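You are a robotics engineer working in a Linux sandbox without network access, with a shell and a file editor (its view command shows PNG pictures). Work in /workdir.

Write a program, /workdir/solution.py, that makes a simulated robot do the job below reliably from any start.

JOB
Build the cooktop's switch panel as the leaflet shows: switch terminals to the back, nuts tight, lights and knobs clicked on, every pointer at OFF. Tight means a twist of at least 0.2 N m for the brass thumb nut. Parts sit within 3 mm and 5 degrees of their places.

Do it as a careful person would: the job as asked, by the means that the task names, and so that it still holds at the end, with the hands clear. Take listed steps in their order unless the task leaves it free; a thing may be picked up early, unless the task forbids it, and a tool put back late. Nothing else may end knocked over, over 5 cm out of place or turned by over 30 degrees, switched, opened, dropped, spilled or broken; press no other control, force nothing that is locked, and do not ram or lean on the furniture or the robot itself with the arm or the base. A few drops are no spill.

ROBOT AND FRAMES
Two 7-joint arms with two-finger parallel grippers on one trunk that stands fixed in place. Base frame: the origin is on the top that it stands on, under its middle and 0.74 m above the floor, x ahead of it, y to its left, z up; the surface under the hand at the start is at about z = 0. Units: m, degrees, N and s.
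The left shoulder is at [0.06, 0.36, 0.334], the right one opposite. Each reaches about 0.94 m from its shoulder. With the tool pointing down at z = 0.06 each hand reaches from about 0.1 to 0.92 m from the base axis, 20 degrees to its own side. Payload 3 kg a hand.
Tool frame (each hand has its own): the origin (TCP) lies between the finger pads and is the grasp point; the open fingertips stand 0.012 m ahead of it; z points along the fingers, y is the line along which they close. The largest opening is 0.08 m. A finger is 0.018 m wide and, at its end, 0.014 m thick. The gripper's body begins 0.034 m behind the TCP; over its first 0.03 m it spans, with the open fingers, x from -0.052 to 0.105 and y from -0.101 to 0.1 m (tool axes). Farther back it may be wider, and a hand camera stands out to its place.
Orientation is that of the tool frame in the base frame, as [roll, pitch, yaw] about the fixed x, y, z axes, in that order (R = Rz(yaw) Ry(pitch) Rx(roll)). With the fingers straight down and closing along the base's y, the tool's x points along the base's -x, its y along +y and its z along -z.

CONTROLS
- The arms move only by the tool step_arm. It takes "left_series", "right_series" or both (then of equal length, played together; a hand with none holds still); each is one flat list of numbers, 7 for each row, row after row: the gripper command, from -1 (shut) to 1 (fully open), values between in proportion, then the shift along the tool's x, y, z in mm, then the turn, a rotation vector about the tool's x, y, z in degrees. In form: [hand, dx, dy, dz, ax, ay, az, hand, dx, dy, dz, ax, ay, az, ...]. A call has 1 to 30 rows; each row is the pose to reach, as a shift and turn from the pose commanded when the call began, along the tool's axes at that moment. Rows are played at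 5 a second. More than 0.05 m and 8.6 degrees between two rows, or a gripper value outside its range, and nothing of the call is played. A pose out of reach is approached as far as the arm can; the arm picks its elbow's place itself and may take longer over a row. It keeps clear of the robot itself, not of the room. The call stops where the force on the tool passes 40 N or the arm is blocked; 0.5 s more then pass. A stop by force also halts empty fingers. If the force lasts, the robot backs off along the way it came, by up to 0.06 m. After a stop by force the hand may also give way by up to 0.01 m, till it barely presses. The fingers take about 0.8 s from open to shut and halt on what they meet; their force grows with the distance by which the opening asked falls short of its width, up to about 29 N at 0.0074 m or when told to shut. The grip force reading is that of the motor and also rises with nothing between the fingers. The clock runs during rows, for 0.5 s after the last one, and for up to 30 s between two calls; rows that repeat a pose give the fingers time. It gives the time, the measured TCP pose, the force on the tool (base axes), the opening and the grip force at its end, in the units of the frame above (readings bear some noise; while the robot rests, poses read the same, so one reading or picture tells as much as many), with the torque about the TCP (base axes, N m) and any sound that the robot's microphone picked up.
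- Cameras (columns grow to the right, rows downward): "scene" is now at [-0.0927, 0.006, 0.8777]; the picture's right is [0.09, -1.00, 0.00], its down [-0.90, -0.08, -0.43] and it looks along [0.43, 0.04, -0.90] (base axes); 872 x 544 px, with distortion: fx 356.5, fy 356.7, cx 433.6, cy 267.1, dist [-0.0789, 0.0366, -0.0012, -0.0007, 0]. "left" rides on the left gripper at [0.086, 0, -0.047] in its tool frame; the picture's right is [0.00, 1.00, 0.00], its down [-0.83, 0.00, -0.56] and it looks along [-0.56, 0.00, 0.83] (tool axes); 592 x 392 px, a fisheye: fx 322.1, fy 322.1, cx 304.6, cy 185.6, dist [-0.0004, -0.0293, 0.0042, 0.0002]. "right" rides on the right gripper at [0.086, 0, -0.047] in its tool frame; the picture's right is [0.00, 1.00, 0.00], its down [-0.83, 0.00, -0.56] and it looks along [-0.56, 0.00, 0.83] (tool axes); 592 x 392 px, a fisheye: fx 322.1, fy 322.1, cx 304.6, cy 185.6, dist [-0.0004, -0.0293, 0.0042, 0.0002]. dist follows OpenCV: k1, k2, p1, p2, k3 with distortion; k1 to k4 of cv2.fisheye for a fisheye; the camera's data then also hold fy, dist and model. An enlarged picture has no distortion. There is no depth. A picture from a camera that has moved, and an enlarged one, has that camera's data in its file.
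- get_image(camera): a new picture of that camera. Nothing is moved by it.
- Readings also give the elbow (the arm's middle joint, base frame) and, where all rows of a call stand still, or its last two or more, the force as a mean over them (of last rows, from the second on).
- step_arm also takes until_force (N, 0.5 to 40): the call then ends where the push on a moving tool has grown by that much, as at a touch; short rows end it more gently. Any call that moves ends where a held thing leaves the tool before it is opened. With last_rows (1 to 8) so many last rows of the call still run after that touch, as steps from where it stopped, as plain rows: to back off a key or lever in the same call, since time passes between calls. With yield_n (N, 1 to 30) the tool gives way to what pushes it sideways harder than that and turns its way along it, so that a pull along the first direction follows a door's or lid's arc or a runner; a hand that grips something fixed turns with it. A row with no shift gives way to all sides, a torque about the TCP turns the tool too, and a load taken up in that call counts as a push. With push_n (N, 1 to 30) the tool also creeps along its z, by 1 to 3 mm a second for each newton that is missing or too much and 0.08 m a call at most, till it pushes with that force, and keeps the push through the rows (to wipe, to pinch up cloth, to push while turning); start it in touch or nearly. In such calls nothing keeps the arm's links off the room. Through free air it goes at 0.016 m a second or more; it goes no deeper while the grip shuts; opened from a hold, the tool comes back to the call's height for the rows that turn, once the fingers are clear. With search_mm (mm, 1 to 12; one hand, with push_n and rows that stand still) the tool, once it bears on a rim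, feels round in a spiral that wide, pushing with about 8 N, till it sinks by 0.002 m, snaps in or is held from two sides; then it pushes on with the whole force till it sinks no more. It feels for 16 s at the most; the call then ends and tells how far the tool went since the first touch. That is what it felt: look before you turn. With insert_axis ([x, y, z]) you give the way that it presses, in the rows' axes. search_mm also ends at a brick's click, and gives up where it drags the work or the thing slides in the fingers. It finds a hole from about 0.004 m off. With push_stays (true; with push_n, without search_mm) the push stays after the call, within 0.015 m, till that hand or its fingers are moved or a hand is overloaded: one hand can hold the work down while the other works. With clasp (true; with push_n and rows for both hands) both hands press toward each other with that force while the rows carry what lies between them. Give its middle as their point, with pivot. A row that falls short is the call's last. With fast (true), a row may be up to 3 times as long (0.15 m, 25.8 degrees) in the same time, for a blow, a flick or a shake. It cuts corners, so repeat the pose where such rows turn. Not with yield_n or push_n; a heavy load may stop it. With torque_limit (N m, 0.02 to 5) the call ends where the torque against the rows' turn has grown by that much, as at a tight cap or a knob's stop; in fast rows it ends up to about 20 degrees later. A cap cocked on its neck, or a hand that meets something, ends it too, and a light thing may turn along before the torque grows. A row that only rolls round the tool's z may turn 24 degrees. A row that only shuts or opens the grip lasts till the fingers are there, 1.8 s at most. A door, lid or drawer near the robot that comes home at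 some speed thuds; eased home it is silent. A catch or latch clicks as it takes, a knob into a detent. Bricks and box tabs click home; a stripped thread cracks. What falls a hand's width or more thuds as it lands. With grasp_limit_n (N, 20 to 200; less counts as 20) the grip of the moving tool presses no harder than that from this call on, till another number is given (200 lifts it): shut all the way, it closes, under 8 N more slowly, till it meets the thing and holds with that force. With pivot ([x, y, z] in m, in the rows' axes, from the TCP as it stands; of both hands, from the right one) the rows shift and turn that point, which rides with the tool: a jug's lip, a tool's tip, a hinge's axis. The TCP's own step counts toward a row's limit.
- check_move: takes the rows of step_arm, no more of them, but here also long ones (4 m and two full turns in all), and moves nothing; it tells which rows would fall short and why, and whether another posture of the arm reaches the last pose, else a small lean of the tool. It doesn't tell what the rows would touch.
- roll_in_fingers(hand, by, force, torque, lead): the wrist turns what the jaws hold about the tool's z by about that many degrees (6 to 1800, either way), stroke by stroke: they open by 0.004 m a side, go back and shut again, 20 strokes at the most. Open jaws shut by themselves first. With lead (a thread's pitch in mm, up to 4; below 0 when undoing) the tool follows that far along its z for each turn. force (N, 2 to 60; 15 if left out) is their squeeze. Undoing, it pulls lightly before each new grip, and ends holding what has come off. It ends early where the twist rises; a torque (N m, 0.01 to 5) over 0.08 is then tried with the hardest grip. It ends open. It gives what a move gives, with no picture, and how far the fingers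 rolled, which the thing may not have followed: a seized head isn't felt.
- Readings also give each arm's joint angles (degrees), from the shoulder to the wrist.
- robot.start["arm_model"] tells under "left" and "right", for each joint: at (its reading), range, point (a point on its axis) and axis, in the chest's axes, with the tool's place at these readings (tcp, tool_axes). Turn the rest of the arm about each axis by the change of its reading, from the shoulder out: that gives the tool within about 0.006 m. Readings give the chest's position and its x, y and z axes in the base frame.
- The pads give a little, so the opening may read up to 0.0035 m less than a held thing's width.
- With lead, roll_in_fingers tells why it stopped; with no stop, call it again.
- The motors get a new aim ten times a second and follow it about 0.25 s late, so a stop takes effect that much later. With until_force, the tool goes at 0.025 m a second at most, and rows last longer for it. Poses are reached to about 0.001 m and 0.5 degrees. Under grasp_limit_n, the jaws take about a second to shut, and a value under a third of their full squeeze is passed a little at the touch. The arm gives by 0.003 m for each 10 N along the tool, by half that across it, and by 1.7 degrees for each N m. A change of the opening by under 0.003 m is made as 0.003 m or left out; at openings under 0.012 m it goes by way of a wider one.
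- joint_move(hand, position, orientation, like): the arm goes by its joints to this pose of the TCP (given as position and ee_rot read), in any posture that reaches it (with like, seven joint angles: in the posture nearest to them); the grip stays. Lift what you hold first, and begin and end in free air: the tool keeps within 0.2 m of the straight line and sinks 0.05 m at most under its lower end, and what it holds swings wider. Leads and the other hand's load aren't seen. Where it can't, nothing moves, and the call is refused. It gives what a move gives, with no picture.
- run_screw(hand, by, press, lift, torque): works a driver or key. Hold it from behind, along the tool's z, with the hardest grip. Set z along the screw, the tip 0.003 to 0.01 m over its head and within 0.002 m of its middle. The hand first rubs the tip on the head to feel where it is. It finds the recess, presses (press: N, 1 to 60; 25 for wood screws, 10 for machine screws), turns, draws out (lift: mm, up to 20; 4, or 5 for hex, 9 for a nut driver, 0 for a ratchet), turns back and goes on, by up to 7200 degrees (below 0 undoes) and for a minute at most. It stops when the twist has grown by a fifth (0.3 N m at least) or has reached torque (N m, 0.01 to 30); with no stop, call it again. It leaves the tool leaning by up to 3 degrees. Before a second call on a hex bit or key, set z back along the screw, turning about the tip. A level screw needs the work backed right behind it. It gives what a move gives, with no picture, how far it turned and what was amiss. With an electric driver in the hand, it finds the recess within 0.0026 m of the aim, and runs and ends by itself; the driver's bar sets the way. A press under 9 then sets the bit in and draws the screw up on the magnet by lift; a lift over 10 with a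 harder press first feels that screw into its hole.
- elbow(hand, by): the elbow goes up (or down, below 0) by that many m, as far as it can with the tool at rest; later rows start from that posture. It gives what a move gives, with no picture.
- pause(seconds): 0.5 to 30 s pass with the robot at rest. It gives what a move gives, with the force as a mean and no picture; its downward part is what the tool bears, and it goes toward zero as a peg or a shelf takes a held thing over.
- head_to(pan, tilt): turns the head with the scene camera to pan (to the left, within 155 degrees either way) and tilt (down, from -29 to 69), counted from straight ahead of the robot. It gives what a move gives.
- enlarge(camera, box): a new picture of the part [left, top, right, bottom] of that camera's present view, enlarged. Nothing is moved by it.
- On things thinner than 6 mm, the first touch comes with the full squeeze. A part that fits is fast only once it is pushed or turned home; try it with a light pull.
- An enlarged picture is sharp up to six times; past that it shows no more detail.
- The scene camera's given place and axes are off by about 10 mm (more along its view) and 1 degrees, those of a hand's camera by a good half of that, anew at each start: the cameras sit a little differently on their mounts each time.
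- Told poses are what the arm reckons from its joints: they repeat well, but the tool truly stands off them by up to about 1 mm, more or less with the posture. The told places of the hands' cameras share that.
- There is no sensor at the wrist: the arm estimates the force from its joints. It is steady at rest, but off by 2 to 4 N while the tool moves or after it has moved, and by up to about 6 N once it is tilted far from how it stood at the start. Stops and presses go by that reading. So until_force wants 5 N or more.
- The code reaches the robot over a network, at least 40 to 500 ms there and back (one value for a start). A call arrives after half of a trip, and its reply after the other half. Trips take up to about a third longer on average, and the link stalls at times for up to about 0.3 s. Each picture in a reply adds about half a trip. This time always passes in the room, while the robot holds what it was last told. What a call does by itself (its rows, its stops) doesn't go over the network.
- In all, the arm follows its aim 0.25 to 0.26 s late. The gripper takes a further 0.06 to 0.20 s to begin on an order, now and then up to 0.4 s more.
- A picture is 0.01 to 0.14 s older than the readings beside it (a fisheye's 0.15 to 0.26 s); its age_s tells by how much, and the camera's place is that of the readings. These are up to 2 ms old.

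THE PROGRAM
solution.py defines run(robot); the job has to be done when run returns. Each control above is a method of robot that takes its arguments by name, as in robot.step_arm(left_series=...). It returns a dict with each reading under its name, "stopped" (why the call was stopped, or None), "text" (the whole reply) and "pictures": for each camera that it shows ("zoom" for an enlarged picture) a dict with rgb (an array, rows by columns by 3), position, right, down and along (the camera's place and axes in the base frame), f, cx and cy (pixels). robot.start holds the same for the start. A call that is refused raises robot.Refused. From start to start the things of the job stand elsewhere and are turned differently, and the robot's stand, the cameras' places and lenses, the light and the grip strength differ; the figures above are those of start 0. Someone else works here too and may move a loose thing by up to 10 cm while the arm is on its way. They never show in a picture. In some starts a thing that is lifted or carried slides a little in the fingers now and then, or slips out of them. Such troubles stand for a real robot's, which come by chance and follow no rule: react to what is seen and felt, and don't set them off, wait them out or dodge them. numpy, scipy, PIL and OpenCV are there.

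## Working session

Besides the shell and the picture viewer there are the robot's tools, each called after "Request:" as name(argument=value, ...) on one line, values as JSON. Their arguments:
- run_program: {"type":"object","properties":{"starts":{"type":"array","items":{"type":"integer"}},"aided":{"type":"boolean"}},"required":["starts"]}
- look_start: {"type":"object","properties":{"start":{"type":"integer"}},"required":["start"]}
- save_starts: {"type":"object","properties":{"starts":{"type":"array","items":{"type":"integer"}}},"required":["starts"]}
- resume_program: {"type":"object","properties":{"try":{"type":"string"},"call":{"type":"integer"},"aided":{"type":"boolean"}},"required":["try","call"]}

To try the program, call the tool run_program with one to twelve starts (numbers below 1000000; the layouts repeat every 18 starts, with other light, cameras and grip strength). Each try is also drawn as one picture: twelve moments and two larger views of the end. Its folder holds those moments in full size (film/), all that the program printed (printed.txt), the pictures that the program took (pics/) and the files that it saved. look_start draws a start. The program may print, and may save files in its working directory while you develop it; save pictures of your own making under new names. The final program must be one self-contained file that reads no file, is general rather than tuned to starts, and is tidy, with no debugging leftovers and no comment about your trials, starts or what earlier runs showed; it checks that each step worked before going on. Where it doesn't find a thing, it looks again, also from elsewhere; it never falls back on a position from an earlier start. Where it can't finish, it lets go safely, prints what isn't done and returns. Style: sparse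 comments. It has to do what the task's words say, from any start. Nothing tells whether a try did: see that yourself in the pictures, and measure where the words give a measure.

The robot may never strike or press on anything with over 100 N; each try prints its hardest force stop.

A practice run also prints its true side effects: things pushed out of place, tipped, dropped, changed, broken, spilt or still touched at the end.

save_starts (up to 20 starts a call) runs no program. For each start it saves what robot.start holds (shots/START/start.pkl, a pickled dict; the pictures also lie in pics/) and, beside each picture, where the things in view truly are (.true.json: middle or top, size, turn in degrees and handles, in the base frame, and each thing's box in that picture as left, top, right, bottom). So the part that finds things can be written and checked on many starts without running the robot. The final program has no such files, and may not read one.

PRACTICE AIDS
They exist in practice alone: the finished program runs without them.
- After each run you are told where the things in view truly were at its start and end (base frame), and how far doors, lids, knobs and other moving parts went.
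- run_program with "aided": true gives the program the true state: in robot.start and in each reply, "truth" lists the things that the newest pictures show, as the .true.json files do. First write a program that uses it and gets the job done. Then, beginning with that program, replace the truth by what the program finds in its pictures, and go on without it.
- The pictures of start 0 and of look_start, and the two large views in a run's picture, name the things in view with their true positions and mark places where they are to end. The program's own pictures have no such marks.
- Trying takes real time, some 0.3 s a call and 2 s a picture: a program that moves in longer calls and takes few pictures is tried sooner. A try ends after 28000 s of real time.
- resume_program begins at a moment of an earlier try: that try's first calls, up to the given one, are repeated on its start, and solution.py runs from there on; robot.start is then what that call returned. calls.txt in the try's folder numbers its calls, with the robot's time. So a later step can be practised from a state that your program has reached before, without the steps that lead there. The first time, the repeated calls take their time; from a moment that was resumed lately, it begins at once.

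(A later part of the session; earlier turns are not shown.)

```bash
cd /workdir; cat dev/core.py
```

```text
"""Builds the cooktop's switch panel.

Lengths are in mm, angles in degrees, poses 4x4 matrices in the base frame.
A part's frame has x to its back, y to its left and z up.
"""
import contextlib
import functools
import itertools

import cv2
import numpy as np
from numpy.linalg import inv, norm
from scipy.optimize import least_squares
from scipy.spatial import cKDTree
from scipy.spatial.transform import Rotation


class Trouble(Exception):
    """A step did not work."""


class Refusal(Trouble):
    """A move cannot be made."""


# ---------------------------------------------------------------- geometry

def spin(axis, angle):
    a = np.radians(angle)
    k = "xyz".index(axis)
    i, j = (k + 1) % 3, (k + 2) % 3
    m = np.zeros(np.shape(a) + (3, 3))
    m[..., k, k] = 1
    m[..., i, i] = m[..., j, j] = np.cos(a)
    m[..., j, i] = np.sin(a)
    m[..., i, j] = -np.sin(a)
    return m


def pose_of(position, axes):
    pose = np.eye(4)
    pose[:3, :3], pose[:3, 3] = axes, position
    return pose


def shift(x=0.0, y=0.0, z=0.0):
    return pose_of((x, y, z), np.eye(3))


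def turn(axis, angle):
    return pose_of((0, 0, 0), spin(axis, angle))


def twist(v):
    return pose_of(v[:3], Rotation.from_rotvec(v[3:], degrees=True).as_matrix())


def untwist(pose):
    return np.r_[pose[:3, 3], Rotation.from_matrix(pose[:3, :3]).as_rotvec(degrees=True)]


def apart(a, b):
    v = untwist(inv(a) @ b)
    return norm(v[:3]), norm(v[3:])


def between(a, b, count):
    v = untwist(inv(a) @ b)
    return [a @ twist(v * (i + 1) / count) for i in range(count)]


def carry(pose, points):
    return np.asarray(points, float) @ pose[:3, :3].T + pose[:3, 3]


def heading(v):
    return np.degrees(np.arctan2(v[1], v[0]))


def lattice(xs, ys, zs, step=8):
    ticks = [np.linspace(a, b, int(np.ceil((b - a) / step)) + 1) for a, b in (xs, ys, zs)]
    return np.stack(np.meshgrid(*ticks), -1).reshape(-1, 3)


def circle(radius, z, x=0.0, y=0.0, count=24):
    a = np.linspace(0, 2 * np.pi, count, endpoint=False)
    return np.stack([x + radius * np.cos(a), y + radius * np.sin(a), z + 0 * a], 1)


def tilt(pose):
    return np.degrees(np.arccos(np.clip(pose[2, 2], -1, 1)))


def ramp(values, low, high):
    return np.clip((values - low) / (high - low), 0, 1)


def best_of(score, centre, spread, count=600, rounds=4, narrowing=0.4, enough=-np.inf):
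    """Random search for the highest score, narrowing round by round."""
    random = np.random.default_rng(0)
    for i in range(rounds):
        trials = centre + np.multiply(spread, narrowing ** i) * random.uniform(-1, 1, (count, len(centre)))
        trials[0] = centre
        values = score(trials)
        centre = trials[values.argmax()]
        if values.max() < enough:
            break
    return centre, values.max()


DOWN = np.diag([-1.0, 1, -1, 1])


# -------------------------------------------------------------------- arms

def beads(link, a, b, radius, count, guard=8):
    return [(link, *p, radius, radius + guard) for p in np.linspace(a, b, count)]


LIMITS = np.array([[-164, 164], [-99, 99], [-164, 164], [6, 174], [-164, 164], [-33, 179], [-209, 119]])
UPPER_ARM, FOREARM, WRIST = np.array([[82.5, 0, 316], [-82.5, 0, 384], [-88, 0, 207]])

# Balls that fill an arm: link, centre in the link's frame, radius, and radius as the robot's own guard sees it.
BODY = np.array(
    beads(0, (0, 0, -310), (0, 0, -200), 76, 4, 20) + beads(0, (-70, -22, -300), (-70, 22, -300), 80, 2)
    + beads(1, (0, 0, -160), (0, -70, 0), 60, 5)
    + beads(2, (0, 70, 0), (0, 0, 170), 60, 5) + beads(2, (0, 0, 0), (0, 0, 80), 60, 2)
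    + beads(3, (-82, 0, -110), (0, 55, 0), 60, 4) + beads(4, (0, -55, 0), (-82, 0, 110), 60, 4)
    + beads(5, (0, 0, -230), (0, 40, -170), 57, 2) + beads(5, (0, 75, -140), (0, 85, -50), 35, 3)
    + beads(5, (0, 30, 0), (0, 70, 0), 55, 2, 2)
    + beads(6, (0, 0, 0), (-88, 0, -30), 55, 3) + beads(6, (-88, 0, 20), (-88, 0, 65), 47, 2)
    + beads(7, (0, -66, -122), (0, 66, -122), 30, 3) + beads(7, (0, -72, -68), (0, 72, -68), 34, 5)
    + beads(7, (-43, -14, -55), (-43, 14, -55), 14, 2, 7) + beads(7, (50, 0, -85), (91, 0, -68), 22, 2, 3)
    + beads(7, (0, -42, 0), (0, 42, 0), 13, 4, 6))


def hand_boxes(opening):
    """The hand as boxes in the tool frame: lower and upper corners, and the margin to keep."""
    y = opening / 2
    boxes = [(-9, y, -8, 9, y + 14, 12, 1.5), (-10, y + 2, -34, 10, y + 24, -8, 1),
             (-9, -y - 14, -8, 9, -y, 12, 1.5), (-10, -y - 24, -34, 10, -y - 2, -8, 1),
             (-23, -90, -50, 21, 90, -34.5, 2), (-18, -100, -50, 18, 100, -38, 2), (-33, -102, -100, 33, 102, -46, 3),
             (-52, -26, -100, -30, 26, -46, 3), (30, -8, -100, 80, 8, -62, 3), (75, -14, -75, 104, 14, -46, 3)]
    boxes = np.array(boxes)
    return boxes[:, :3], boxes[:, 3:6], boxes[:, 6]


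def hand_height(pose, opening):
    """How far the hand's lowest corner is over the bench."""
    low, high, _ = hand_boxes(opening)
    return pose[2, 3] + np.minimum(low * pose[2, :3], high * pose[2, :3]).sum(1).min()


class Arm:
    def __init__(self, side, reply):
        self.side = side
        self.outward = 1 if side == "left" else -1
        self.shoulder = np.array([60, 360 * self.outward, 334.3])
        self.sense = np.array([-self.outward, 1] * 3 + [-self.outward])
        self.body = BODY
        self.read(reply)
        self.aim, self.opening, self.parking, self.retreat = self.pose, 80, None, []

    def read(self, reply):
        def get(name):
            return np.array(reply[f"{self.side}_{name}"], float)

        self.joints, self.gap = get("joint angles"), get("finger_gap") * 1000
        self.pose = pose_of(get("position") * 1000,
                            Rotation.from_euler("xyz", get("ee_rot"), degrees=True).as_matrix())

    def bear(self, points):
        """Counts these points (tool frame) as part of the hand."""
        self.body = np.vstack([BODY] + [np.r_[7, p, 4, 4] for p in points])

    def links(self, joints):
        q = np.asarray(joints, float) * self.sense
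        axes = [spin("z", 0 * q[..., 0])]
        for i, axis in enumerate("zyzyzyz"):
            axes.append(axes[-1] @ spin(axis, q[..., i]))
        shoulder = self.shoulder + 0 * q[..., :3]
        elbow = shoulder + axes[3] @ UPPER_ARM
        wrist = elbow + axes[4] @ FOREARM
        origins = [shoulder] * 3 + [elbow] * 2 + [wrist] * 2 + [wrist + axes[6] @ WRIST]
        return np.stack(origins, -2), np.stack(axes, -3)

    def tool(self, joints):
        origins, axes = self.links(joints)
        return pose_of(origins[7], axes[7])

    def lowest(self, pose):
        hand = self.body[self.body[:, 0] == 7]
        return (carry(pose, hand[:, 1:4])[:, 2] - hand[:, 4]).min()

    def balls(self, joints):
        origins, axes = self.links(joints)
        link = self.body[:, 0].astype(int)
        return origins[..., link, :] + (axes[..., link, :, :] @ self.body[:, 1:4, None])[..., 0]

    def solve(self, pose):
        """All postures that reach a pose, in steps of the last joint."""
        q7 = np.arange(LIMITS[6, 0] + 3, LIMITS[6, 1] - 2, 2.5) * self.sense[6]
        r6 = pose[:3, :3] @ spin("z", -q7)
        v6 = np.einsum("nji,nj->ni", r6, self.shoulder - pose[:3, 3] + r6 @ WRIST)
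        a, b = norm(UPPER_ARM), norm(FOREARM)
        found = []
        with np.errstate(invalid="ignore"):
            q4 = np.degrees(np.arccos(((v6 ** 2).sum(1) - a * a - b * b) / (2 * a * b))
                            + np.arctan2(UPPER_ARM[0], UPPER_ARM[2]) - np.arctan2(FOREARM[0], FOREARM[2]))
            v4 = -FOREARM - spin("y", -q4) @ UPPER_ARM
            for s, t in itertools.product((1, -1), repeat=2):
                q6 = np.degrees(s * np.arccos(v4[:, 2] / np.hypot(v6[:, 0], v6[:, 2]))
                                - np.arctan2(v6[:, 0], v6[:, 2]))
                q5 = heading(v4.T) - heading(np.einsum("nij,nj->in", spin("y", q6), v6))
                r3 = r6 @ spin("y", -q6) @ spin("z", -q5) @ spin("y", -q4)
                q1, q3 = heading(t * r3[:, :, 2].T), heading(t * r3[:, 2].T * [[-1], [1], [0]])
                q = np.stack([q1, t * np.degrees(np.arccos(r3[:, 2, 2])), q3, q4, q5, q6], 1)
                found.append(np.c_[(q + 180) % 360 - 180, q7] * self.sense)
        found = np.vstack(found)
        return found[((found > LIMITS[:, 0] + 1.5) & (found < LIMITS[:, 1] - 1.5)).all(1)]


def strain(joints):
    """How awkward postures are."""
    room = np.minimum(joints - LIMITS[:, 0], LIMITS[:, 1] - joints)
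    return (np.maximum(np.array([15, 15, 15, 8, 15, 10, 20]) - room, 0).sum(1) * 3
            + abs(joints) @ [0.05, 0, 0.25, 0, 0.3, 0, 0] + np.maximum(80 - joints[:, 3], 0))


def gaps(a, a_radii, b, b_radii):
    d = (a ** 2).sum(-1)[..., :, None] + (b ** 2).sum(-1)[..., None, :] - 2 * a @ np.swapaxes(b, -1, -2)
    return (np.sqrt(np.maximum(d, 0)) - a_radii[:, None] - b_radii).min((-1, -2))


# ------------------------------------------------------------------ motion

POLE = np.array(beads(0, (0, 0, 0), (-93, 0, 880), 26, 30) + beads(0, (0, 0, 10), (0, 0, 30), 46, 2)
                + beads(0, (0, 0, 103), (68, 0, 103), 16, 5))
TRUNK = np.array(beads(0, (0, 0, 0), (0, 0, 300), 8, 12) + beads(0, (0, 0, 334), (0, 0, 334), 40, 1))
TRAVEL_FLOOR = 82


class Motion:
    """Moves the arms, clear of each other and of the known surroundings."""

    def __init__(self, robot):
        self.robot = robot
        self.arms = [Arm(side, robot.start) for side in ("left", "right")]
        self.walls = cKDTree([[0, 0, -1000]])
        self.random = np.random.default_rng(0)
        self.stopped, self.verdict, self.fast, self.barred = "", "", False, []

    def other(self, arm):
        return self.arms[arm is self.arms[0]]

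    def call(self, control, **args):
        try:
            reply = getattr(self.robot, control)(**args)
        except self.robot.Refused as refusal:
            raise Refusal(f"{control} was refused: {refusal}") from None
        if "left_position" in reply:
            for arm in self.arms:
                arm.read(reply)
        self.stopped = reply.get("stopped") or ""
        if "left the tool" in self.stopped:
            for arm in self.arms:
                arm.aim = arm.pose
            raise Trouble("a part slipped out of the fingers")
        heard = reply["text"].partition("heard:")[2]
        self.fast = (self.fast or "snap" in heard) and "pop" not in heard
        return reply

    def slack(self, arm, joints, floor=None, beside=None, reaching=False):
        """The clearance of each posture, less the margins; a reaching hand is checked elsewhere."""
        other = self.other(arm)
        at, link, radii, guard = arm.balls(joints), arm.body[:, 0], arm.body[:, 4], arm.body[:, 5]
        inner, outer, moving, hand = link <= 2, link >= 5, link >= 2, link == 7
        low, exposed = at[..., 2] - radii, moving & ~(hand & reaching)
        extra = 0 if floor is None else 8
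        slack = [gaps(at[:, outer], guard[outer], at[:, inner], guard[inner]) - 2 - extra,
                 gaps(at[:, moving], guard[moving], other.balls(other.joints if beside is None else beside),
                      other.body[:, 5]) - (2 if reaching else 36) - extra,
                 gaps(at[:, moving], radii[moving], POLE[:, 1:4], POLE[:, 4]) - 12 - extra,
                 gaps(at[:, moving], guard[moving], TRUNK[:, 1:4], TRUNK[:, 4]) - 2 - extra,
                 (self.walls.query(at[:, exposed], distance_upper_bound=130)[0] - radii[exposed]).min(1) - 14 - extra,
                 low[:, moving & ~hand].min(1) - 45]
        if floor is not None:
            slack.append(low[:, moving].min(1) - floor)
        return np.min(slack, 0)

    def postures(self, arm, poses, beside=None):
        """The cost and first posture of the easiest way to follow poses; None if there is none."""
        costs = last = None
        for pose in poses[::-1]:
            joints = arm.solve(pose)
            cost = strain(joints)
            if last is not None and len(joints):
                change = abs(joints[:, None] - last).max(2)
                cost += (costs + 0.5 * change + np.where(change > 45, np.inf, 0)).min(1)
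            best = [i for i in np.argsort(cost)[:70] if np.isfinite(cost[i])]
            if not best:
                return None
            slack = self.slack(arm, joints[best], beside=beside, reaching=pose is not poses[0])
            if slack.max() < 0:
                return None
            last, costs = joints[best][slack >= 0], (cost[best] + 2 * np.maximum(15 - slack, 0))[slack >= 0]
        costs = costs / len(poses) + 0.05 * abs(last - arm.joints).max(1)
        for way in self.barred:
            length, angle = apart(way.poses[-1], poses[-1])
            if way.arm is arm and length < 40:
                alike = abs(last - way.joints) < 15
                costs += 30 * alike[:, :6].all(1) + np.where(alike.all(1) & (length < 8), np.inf, 0)
                costs += way.penalty if max(length, angle) < 4 else 0
        return (costs.min(), last[costs.argmin()]) if np.isfinite(costs.min()) else None

    def route(self, arm, goal):
        ends = np.array([arm.joints, goal])
        excused = np.minimum(self.slack(arm, ends, TRAVEL_FLOOR), 0) - 2

        def free(a, b):
            joints = np.linspace(a, b, int(abs(a - b).max() / 2.5) + 2)
            least = np.minimum((excused + 0.25 * abs(joints[:, None] - ends).max(2)).min(1), 0)
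            return (self.slack(arm, joints, TRAVEL_FLOOR) >= least).all()

        def nudged(joints, mean, spread, count):
            return np.clip(joints + self.random.normal(mean, spread, (count, 7)), LIMITS[:, 0] + 4, LIMITS[:, 1] - 4)

        def roomier(path):
            """A path with one more step, to where the arm has more room."""
            vias = nudged(path[-1], 0, self.random.uniform(4, 14), 120)
            vias = vias[np.argsort(-self.slack(arm, vias, TRAVEL_FLOOR))[:6]]
            return next((path + [via] for via in vias if free(path[-1], via)), path)

        if free(*ends):
            return [goal]
        trees = [[[ends[0]]], [[ends[1]]]]
        for i in range(1500):
            if i % 20 == 19:
                for tree in trees:
                    cramped = [path for path in tree[-3:] if self.slack(arm, path[-1][None], TRAVEL_FLOOR)[0] < 25]
                    tree += [roomier(path) for path in cramped[-1:]]
            via = ends[0] + self.random.choice([0, 1, self.random.random()]) * (ends[1] - ends[0])
            via = nudged(via, [0, -8, 0, -12, 0, 10, 0], 6 + i / 12, 1)[0]
            if arm.tool(via)[2, 3] > 500 + i / 3 or self.slack(arm, via[None], TRAVEL_FLOOR)[0] < 10:
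                continue
            joined = []
            for tree in trees:
                path = min(tree, key=lambda p: norm(p[-1] - via))
                if free(path[-1], via):
                    tree.append(path + [via])
                    joined.append(path)
            if len(joined) == 2:
                path, short = joined[0] + [via] + joined[1][::-1], [0]
                while short[-1] < len(path) - 1:
                    k = short[-1]
                    short.append(next(j for j in range(len(path) - 1, k, -1) if j == k + 1 or free(path[k], path[j])))
                return [path[k] for k in short[1:]]
        raise Refusal(f"no clear way for the {arm.side} arm")

    def swing(self, arm, goal, pose=None, depth=0):
        """One joint move, halved while it is refused or the tool would stray from the straight line."""
        way = arm.links(np.linspace(arm.joints, goal, 21))[0][:, 7]
        stray = norm(way - np.linspace(way[0], way[-1], 21), axis=1).max()
        pose = arm.tool(goal) if pose is None else pose
        reply = None
        if depth == 3 or (stray < 130 and way[:, 2].min() > way[[0, -1], 2].min() - 30):
            angles = Rotation.from_matrix(pose[:3, :3]).as_euler("xyz", degrees=True)
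            try:
                reply = self.call("joint_move", hand=arm.side, position=(pose[:3, 3] / 1000).tolist(),
                                  orientation=angles.tolist(), like=goal.tolist())
            except Refusal:
                if depth == 3:
                    if self.glide(arm, pose, speed=80):
                        return
                    raise
        if reply is None:
            self.swing(arm, (arm.joints + goal) / 2, None, depth + 1)
            return self.swing(arm, goal, pose, depth + 1)
        arm.aim = pose
        if reply["stopped"] or apart(arm.pose, pose)[0] > 4:
            arm.aim = arm.pose
            raise Trouble(f"the {arm.side} arm was stopped on its way: {reply['stopped']}")

    def travel(self, arm, goal, pose=None):
        arm.parking = None
        for attempt in range(3):
            routes = [self.route(arm, goal)]
            routes += [self.route(arm, goal) for _ in range(3) if len(routes[0]) > 1]
            try:
                for via in min(routes, key=lambda route: norm(np.diff([arm.joints, *route], axis=0), axis=1).sum()):
                    self.swing(arm, via, pose if via is goal else None)
                return
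            except Refusal:
                if attempt == 2 or (attempt and len(routes) == 1):
                    raise

    def series(self, arm, poses):
        rows = np.array([np.r_[arm.opening / 40 - 1, untwist(inv(arm.aim) @ pose)] for pose in poses])
        for last, row in zip(rows[:, 4:], rows[1:, 4:]):
            if norm(row - last) > 200:
                row *= 1 - 360 / norm(row)
        return {f"{arm.side}_series": rows.ravel().tolist()}

    def reachable(self, arm, poses):
        self.verdict = self.call("check_move", **self.series(arm, poses))["text"]
        return "fall short" not in self.verdict

    def glide(self, arm, *goals, speed=120, within=3, **options):
        """Straight moves through the goals; True if the last one was reached."""
        poses = [arm.aim]
        for goal in goals:
            length, angle = apart(poses[-1], goal)
            poses += between(poses[-1], goal, int(max(length * 5, angle * 15) / speed) + 1)
        for i in range(1, len(poses), 30):
            rows = poses[i:i + 30]
            reply = self.call("step_arm", **self.series(arm, rows), **options)
            length, angle = apart(arm.pose, rows[-1])
            if reply["stopped"] or length > within or angle > 2.5:
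                arm.aim = arm.pose
                return False
            arm.aim = rows[-1]
        return True

    def grip(self, arm, opening):
        if opening != arm.opening:
            arm.opening = opening
            self.call("step_arm", **self.series(arm, [arm.aim]))

    def withdraw(self, arm):
        """Takes the hand back the way it came, up to where it can travel."""
        points, arm.retreat = [pose[:3, 3] for pose in arm.retreat], []
        if points:
            points[0] = np.r_[arm.aim[:2, 3], max(points[0][2], arm.aim[2, 3])]
            self.glide(arm, *[pose_of(point, arm.aim[:3, :3]) for point in points], speed=100)
        if arm.lowest(arm.aim) < TRAVEL_FLOOR:
            self.glide(arm, shift(z=TRAVEL_FLOOR + 8 - arm.lowest(arm.aim)) @ arm.aim, speed=100)

    def feel_round(self, arm):
        """Searches for a hole under what the hand holds."""
        self.call("step_arm", **self.series(arm, [arm.aim] * 3), push_n=8, search_mm=4,
                  insert_axis=(-arm.aim[2, :3]).tolist())
        arm.aim = arm.pose
```

Request:
run_program(starts=[101,102,103,106])

```text
start 101: the program ran to its end; ended at 1857 s after 930 calls; force stops 0; side effects: none; picture: runs/064_start101/film.png
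truly, at the start (base frame, m): brown burner switch middle [0.138, -0.142, 0.026], turned 84.0 degrees; white burner switch middle [0.299, -0.011, 0.026], turned -104.0 degrees; brown burner switch middle [0.312, -0.098, 0.026], turned -69.0 degrees; white burner switch middle [0.382, -0.014, 0.026], turned -86.0 degrees; dial plate middle [0.423, -0.369, 0.018], turned -96.0 degrees; dial ring middle [0.519, -0.549, 0.005], turned -105.0 degrees; dial ring middle [0.205, -0.721, 0.005], turned 80.0 degrees; dial ring middle [0.537, -0.742, 0.005], turned 96.0 degrees; dial ring middle [0.268, -0.8, 0.005], turned 111.0 degrees; brass thumb nut middle [0.331, -0.809, 0.008], turned 150.0 degrees; red pilot light middle [0.508, -0.163, 0.007], turned -67.0 degrees; orange pilot light middle [0.515, -0.333, 0.007], turned -7.0 degrees; burner knob middle [0.34, -0.635, 0.012], turned -143.0 degrees; burner knob middle [0.428, -0.729, 0.012], turned -113.0 degrees; burner knob middle [0.419, -0.614, 0.012], turned -165.0 degrees; burner knob middle [0.489, -0.657, 0.012], turned -36.0 degrees
truly, at the end (base frame, m): brown burner switch middle [0.308, -0.398, 0.041], turned -90.0 degrees; white burner switch middle [0.308, -0.464, 0.041], turned -91.0 degrees; brown burner switch middle [0.307, -0.266, 0.041], turned -90.0 degrees; white burner switch middle [0.308, -0.331, 0.041], turned -90.0 degrees; dial plate middle [0.302, -0.364, 0.043], turned -90.0 degrees; dial ring middle [0.303, -0.332, 0.049], turned -76.0 degrees; dial ring middle [0.304, -0.464, 0.049], turned -73.0 degrees; dial ring middle [0.303, -0.266, 0.049], turned 37.0 degrees; dial ring middle [0.303, -0.398, 0.049], turned -9.0 degrees; brass thumb nut middle [0.303, -0.517, 0.052], turned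 126.0 degrees; brass thumb nut middle [0.303, -0.213, 0.052], turned -127.0 degrees; red pilot light middle [0.319, -0.298, 0.043], turned 6.0 degrees; orange pilot light middle [0.32, -0.43, 0.043], turned -28.0 degrees; burner knob middle [0.303, -0.463, 0.066], turned -90.0 degrees; burner knob middle [0.303, -0.331, 0.066], turned -90.0 degrees; burner knob middle [0.303, -0.398, 0.066], turned -90.0 degrees
Trying again: the way to the brown switch is not clear.
Trying again: the nut is not where it was.
Trying again: the nut is not where it was.
Trying again: the red light lies otherwise than thought.
Trying again: the orange light lies otherwise than thought.
The switch panel is built.

start 102: the program ran to its end; ended at 766 s after 386 calls; force stops 0; side effects: none; picture: runs/064_start102/film.png
truly, at the start (base frame, m): brown burner switch middle [0.188, 0.278, 0.026], turned -103.0 degrees; white burner switch middle [0.303, 0.364, 0.026], turned -72.0 degrees; brown burner switch middle [0.388, 0.321, 0.026], turned -86.0 degrees; white burner switch middle [0.309, 0.433, 0.026], turned -103.0 degrees; dial plate middle [0.423, 0.035, 0.018], turned -90.0 degrees; dial ring middle [0.236, -0.326, 0.005], turned 49.0 degrees; dial ring middle [0.553, -0.331, 0.005], turned -111.0 degrees; dial ring middle [0.117, -0.057, 0.005], turned -133.0 degrees; dial ring middle [0.199, -0.233, 0.005], turned 170.0 degrees; brass thumb nut middle [0.304, -0.355, 0.008], turned 109.0 degrees; brass thumb nut middle [0.371, -0.438, 0.008], turned 92.0 degrees; red pilot light middle [0.498, 0.204, 0.007], turned -31.0 degrees; orange pilot light middle [0.514, 0.102, 0.007], turned -122.0 degrees; burner knob middle [0.436, -0.198,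 0.012], turned -5.0 degrees; burner knob middle [0.404, -0.284, 0.012], turned -103.0 degrees; burner knob middle [0.532, -0.07, 0.012], turned 67.0 degrees
truly, at the end (base frame, m): brown burner switch middle [0.308, 0.003, 0.041], turned -90.0 degrees; white burner switch middle [0.391, 0.169, 0.024], turned -99.0 degrees; brown burner switch middle [0.308, 0.134, 0.041], turned -90.0 degrees; white burner switch middle [0.308, 0.068, 0.041], turned -90.0 degrees; dial plate middle [0.423, 0.035, 0.018], turned -90.0 degrees; dial ring middle [0.236, -0.326, 0.005], turned 49.0 degrees; dial ring middle [0.553, -0.331, 0.005], turned -111.0 degrees; dial ring middle [0.117, -0.057, 0.005], turned -133.0 degrees; dial ring middle [0.199, -0.233, 0.005], turned 170.0 degrees; brass thumb nut middle [0.304, -0.355, 0.008], turned 109.0 degrees; brass thumb nut middle [0.371, -0.438, 0.008], turned 92.0 degrees; red pilot light middle [0.498, 0.204, 0.007], turned -31.0 degrees; orange pilot light middle [0.514, 0.102, 0.007], turned -122.0 degrees; burner knob middle [0.436, -0.198, 0.012], turned -5.0 degrees; burner knob middle [0.404, -0.284, 0.012], turned -103.0 degrees; burner knob middle [0.532, -0.07, 0.012], turned 67.0 degrees
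Trying again: the brown switch lies otherwise than thought.
Trying again: the brown switch lies otherwise than thought.
Trying again: a part slipped out of the fingers.
Giving up: no white switch was found.
Not done: the white switch at -99 mm, the plate at +0 mm, the nut at +152 mm, the nut at -152 mm, the red light at +66 mm, the orange light at -66 mm, the ring at +99 mm, the ring at +33 mm, the ring at -33 mm, the ring at -99 mm, the knob at +99 mm, the knob at +33 mm, the knob at -33 mm, the knob at -99 mm.

start 103: the program ran to its end; ended at 1754 s after 938 calls; force stops 3, the hardest at 65 N; side effects: none; picture: runs/064_start103/film.png
truly, at the start (base frame, m): brown burner switch middle [0.177, 0.105, 0.026], turned -18.0 degrees; white burner switch middle [0.291, 0.144, 0.026], turned 163.0 degrees; brown burner switch middle [0.401, 0.075, 0.026], turned -179.0 degrees; white burner switch middle [0.391, 0.151, 0.026], turned -75.0 degrees; dial plate middle [0.418, -0.14, 0.018], turned -93.0 degrees; dial ring middle [0.178, -0.376, 0.005], turned -135.0 degrees; dial ring middle [0.516, -0.183, 0.005], turned 85.0 degrees; dial ring middle [0.5, -0.462, 0.005], turned -162.0 degrees; dial ring middle [0.286, -0.421, 0.005], turned -85.0 degrees; brass thumb nut middle [0.145, -0.603, 0.008], turned 117.0 degrees; brass thumb nut middle [0.3, -0.529, 0.008], turned -134.0 degrees; red pilot light middle [0.517, 0.086, 0.006], turned 46.0 degrees; orange pilot light middle [0.523, 0.017, 0.007], turned 136.0 degrees; burner knob middle [0.534, -0.355, 0.012], turned -107.0 degrees; burner knob middle [0.395, -0.473, 0.012], turned -128.0 degrees; burner knob middle [0.425, -0.362, 0.012], turned 178.0 degrees
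truly, at the end (base frame, m): brown burner switch middle [0.308, -0.066, 0.041], turned -90.0 degrees; white burner switch middle [0.308, -0.264, 0.041], turned -90.0 degrees; brown burner switch middle [0.307, -0.197, 0.041], turned -90.0 degrees; white burner switch middle [0.307, -0.132, 0.041], turned -90.0 degrees; dial plate middle [0.303, -0.165, 0.043], turned -90.0 degrees; dial ring middle [0.303, -0.132, 0.049], turned -6.0 degrees; dial ring middle [0.304, -0.066, 0.049], turned 115.0 degrees; dial ring middle [0.303, -0.197, 0.049], turned -75.0 degrees; dial ring middle [0.303, -0.264, 0.049], turned -85.0 degrees; brass thumb nut middle [0.303, -0.317, 0.052], turned 103.0 degrees; brass thumb nut middle [0.303, -0.013, 0.052], turned -15.0 degrees; red pilot light middle [0.32, -0.099, 0.043], turned 9.0 degrees; orange pilot light middle [0.32, -0.231, 0.043], turned 53.0 degrees; burner knob middle [0.304, -0.065, 0.066], turned -90.0 degrees; burner knob middle [0.302, -0.132, 0.066], turned -90.0 degrees; burner knob middle [0.304, -0.264, 0.066], turned -90.0 degrees
Trying again: the way to the brown switch is not clear.
Trying again: the white switch lies otherwise than thought.
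Trying again: the red light lies otherwise than thought.
Trying again: the way to the red light is not clear.
Trying again: the orange light lies otherwise than thought.
Trying again: the ring at -33 mm did not go in.
Trying again: the right arm was stopped on its way: stopped (right hand): the force on the tool passed its limit at 65 N (the readings are from after the stop); the commanded pose is now the measured one.
The switch panel is built.

start 106: the program ran to its end; ended at 1349 s after 822 calls; force stops 1, the hardest at 56 N; side effects: none; picture: runs/064_start106/film.png
truly, at the start (base frame, m): brown burner switch middle [0.225, 0.268, 0.026], turned 24.0 degrees; white burner switch middle [0.262, 0.367, 0.026], turned 30.0 degrees; brown burner switch middle [0.363, 0.289, 0.026], turned -81.0 degrees; white burner switch middle [0.389, 0.401, 0.026], turned -68.0 degrees; dial plate middle [0.421, 0.023, 0.018], turned -91.0 degrees; dial ring middle [0.156, 0.045, 0.005], turned 20.0 degrees; dial ring middle [0.11, -0.027, 0.005], turned 41.0 degrees; dial ring middle [0.377, -0.486, 0.005], turned 103.0 degrees; dial ring middle [0.302, -0.271, 0.005], turned -40.0 degrees; brass thumb nut middle [0.249, -0.466, 0.008], turned -70.0 degrees; brass thumb nut middle [0.316, -0.363, 0.008], turned -150.0 degrees; red pilot light middle [0.467, 0.31, 0.018], turned 95.0 degrees; orange pilot light middle [0.524, 0.177, 0.007], turned -154.0 degrees; burner knob middle [0.502, -0.102, 0.012], turned -52.0 degrees; burner knob middle [0.402, -0.218, 0.012], turned -132.0 degrees; burner knob middle [0.471, -0.211, 0.012], turned 47.0 degrees
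truly, at the end (base frame, m): brown burner switch middle [0.308, 0.002, 0.041], turned -90.0 degrees; white burner switch middle [0.308, -0.064, 0.041], turned -90.0 degrees; brown burner switch middle [0.308, 0.134, 0.041], turned -90.0 degrees; white burner switch middle [0.308, 0.068, 0.041], turned -90.0 degrees; dial plate middle [0.303, 0.035, 0.043], turned -90.0 degrees; dial ring middle [0.303, 0.068, 0.049], turned 64.0 degrees; dial ring middle [0.304, -0.064, 0.049], turned 26.0 degrees; dial ring middle [0.303, 0.002, 0.049], turned -107.0 degrees; dial ring middle [0.304, 0.135, 0.049], turned 18.0 degrees; brass thumb nut middle [0.303, -0.117, 0.052], turned 120.0 degrees; brass thumb nut middle [0.303, 0.187, 0.052], turned 142.0 degrees; red pilot light middle [0.32, 0.101, 0.043], turned 126.0 degrees; orange pilot light middle [0.32, -0.031, 0.043], turned -24.0 degrees; burner knob middle [0.303, 0.134, 0.066], turned -90.0 degrees; burner knob middle [0.303, 0.002, 0.066], turned -90.0 degrees; burner knob middle [0.304, 0.068, 0.066], turned -90.0 degrees
Trying again: the white switch is not where it was.
Trying again: the right arm would fall short.
Trying again: the orange light lies otherwise than thought.
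Trying again: the left arm does not get to the seat of the ring at +33 mm.
The switch panel is built.
```

```bash
cd /workdir; cp solution.py best_064.py; ls runs/064_start102; cat runs/064_start102/printed.txt; wc -l runs/064_start102/calls.txt; ls runs/064_start102/pics | wc -l
```

```text
calls.txt
film
film.png
pics
printed.txt
solution.py
Trying again: the brown switch lies otherwise than thought.
Trying again: the brown switch lies otherwise than thought.
Trying again: a part slipped out of the fingers.
Giving up: no white switch was found.
Not done: the white switch at -99 mm, the plate at +0 mm, the nut at +152 mm, the nut at -152 mm, the red light at +66 mm, the orange light at -66 mm, the ring at +99 mm, the ring at +33 mm, the ring at -33 mm, the ring at -99 mm, the knob at +99 mm, the knob at +33 mm, the knob at -33 mm, the knob at -99 mm.
375 runs/064_start102/calls.txt
188
```

View /workdir/runs/064_start102/film.png

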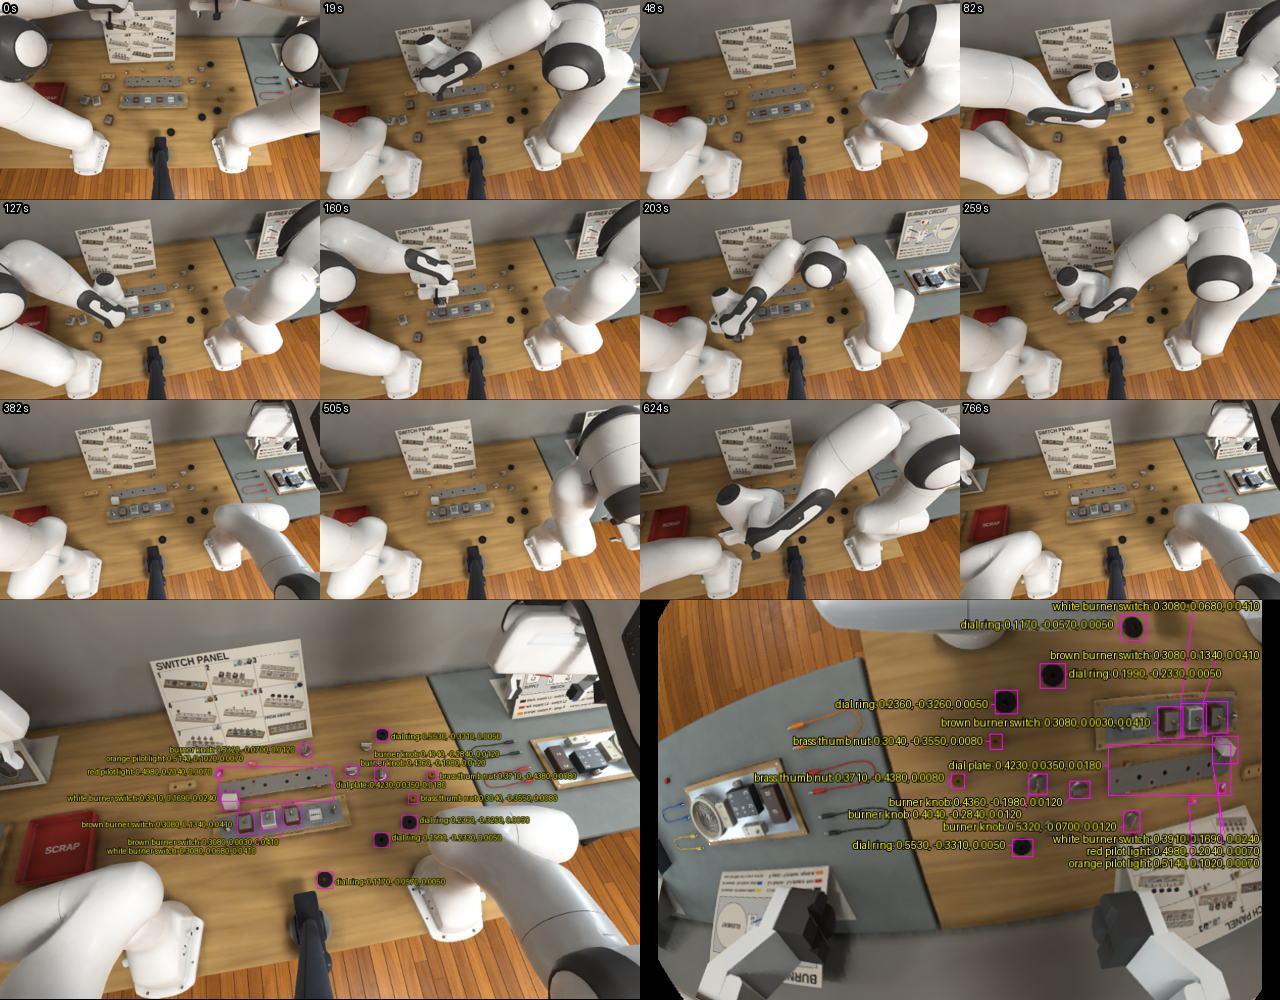

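```bash
cd /workdir; grep -n "" runs/064_start102/calls.txt | sed -n 130,215p | cut -c1-170; cat dev/mont.py
```

```text
130:130 199.7 s check_move
131:131 201.2 s step_arm
132:132 202.7 s step_arm
133:133 204.7 s step_arm
134:134 206.5 s step_arm
135:135 207.7 s pause
136:136 207.9 s enlarge
137:137 209.1 s step_arm
138:138 209.6 s check_move
139:139 214.9 s step_arm
140:140 216.0 s pause
141:141 216.2 s enlarge
142:142 217.8 s step_arm
143:143 220.1 s step_arm
144:144 221.7 s step_arm
145:145 223.4 s step_arm
146:146 224.6 s step_arm
147:147 225.8 s pause
148:148 226.0 s enlarge
149:149 230.2 s joint_move
150:150 233.2 s joint_move
151:151 233.3 s check_move
152:152 234.5 s pause
153:153 234.7 s enlarge
154:154 235.6 s check_move
155:155 236.8 s step_arm
156:156 238.1 s step_arm
157:157 240.0 s step_arm
158:158 241.6 s step_arm
159:159 242.7 s pause
160:160 242.9 s enlarge
161:161 244.2 s step_arm
162:162 244.8 s check_move
163:163 249.0 s step_arm
164:164 250.3 s step_arm
165:165 253.3 s joint_move
166:166 254.7 s joint_move
167:167 258.6 s joint_move
168:168 259.8 s step_arm
169:169 261.0 s pause
170:170 261.1 s enlarge
171:171 264.2 s joint_move
172:172 265.4 s pause
173:173 265.5 s enlarge
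174:174 269.2 s joint_move
175:175 270.4 s pause
176:176 270.6 s enlarge
177:177 302.5 s joint_move
178:178 303.6 s pause
179:179 303.8 s enlarge
180:180 309.9 s joint_move
181:181 311.0 s pause
182:182 311.2 s enlarge
183:183 314.0 s joint_move
184:184 315.2 s pause
185:185 315.3 s enlarge
186:186 319.1 s joint_move
187:187 320.2 s pause
188:188 320.4 s enlarge
189:189 351.9 s joint_move
190:190 353.1 s pause
191:191 353.3 s enlarge
192:192 358.4 s joint_move
193:193 361.3 s joint_move
194:194 364.0 s joint_move
195:195 364.2 s enlarge
196:196 364.4 s enlarge
197:197 364.7 s enlarge
198:198 365.0 s enlarge
199:199 365.2 s enlarge
200:200 365.5 s enlarge
201:201 381.7 s joint_move
202:202 383.9 s joint_move
203:203 385.1 s pause
204:204 385.2 s enlarge
205:205 389.0 s joint_move
206:206 391.9 s joint_move
207:207 393.1 s pause
208:208 393.2 s enlarge
209:209 397.3 s joint_move
210:210 399.9 s joint_move
211:211 401.1 s pause
212:212 401.2 s enlarge
213:213 405.3 s joint_move
214:214 408.8 s joint_move
215:215 411.2 s joint_move
import sys,cv2,numpy as np,glob,os
def mont(files,cols,size,out='/workdir/pics/t.png'):
    ims=[]
    for f in files:
        im=cv2.imread(f) if isinstance(f,str) else f
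        s=size/max(im.shape[:2]);im=cv2.resize(im,None,fx=s,fy=s,interpolation=cv2.INTER_AREA)
        if isinstance(f,str): cv2.putText(im,os.path.basename(f)[:-4],(4,16),0,.55,(0,255,0),1)
        ims.append(im)
    H=max(i.shape[0] for i in ims)
    ims=[cv2.copyMakeBorder(i,0,H-i.shape[0],0,size-i.shape[1],0) for i in ims]
    while len(ims)%cols: ims.append(np.zeros_like(ims[0]))
    cv2.imwrite(out,np.vstack([np.hstack(ims[i:i+cols]) for i in range(0,len(ims),cols)]))
if __name__=='__main__':
    d=glob.glob('/workdir/runs/%s*'%sys.argv[1])[0]
    fs=[]
    for n in sys.argv[4:]: fs+=sorted(glob.glob(d+'/'+n+'.png'))
    mont(fs,int(sys.argv[2]),int(sys.argv[3]))
```

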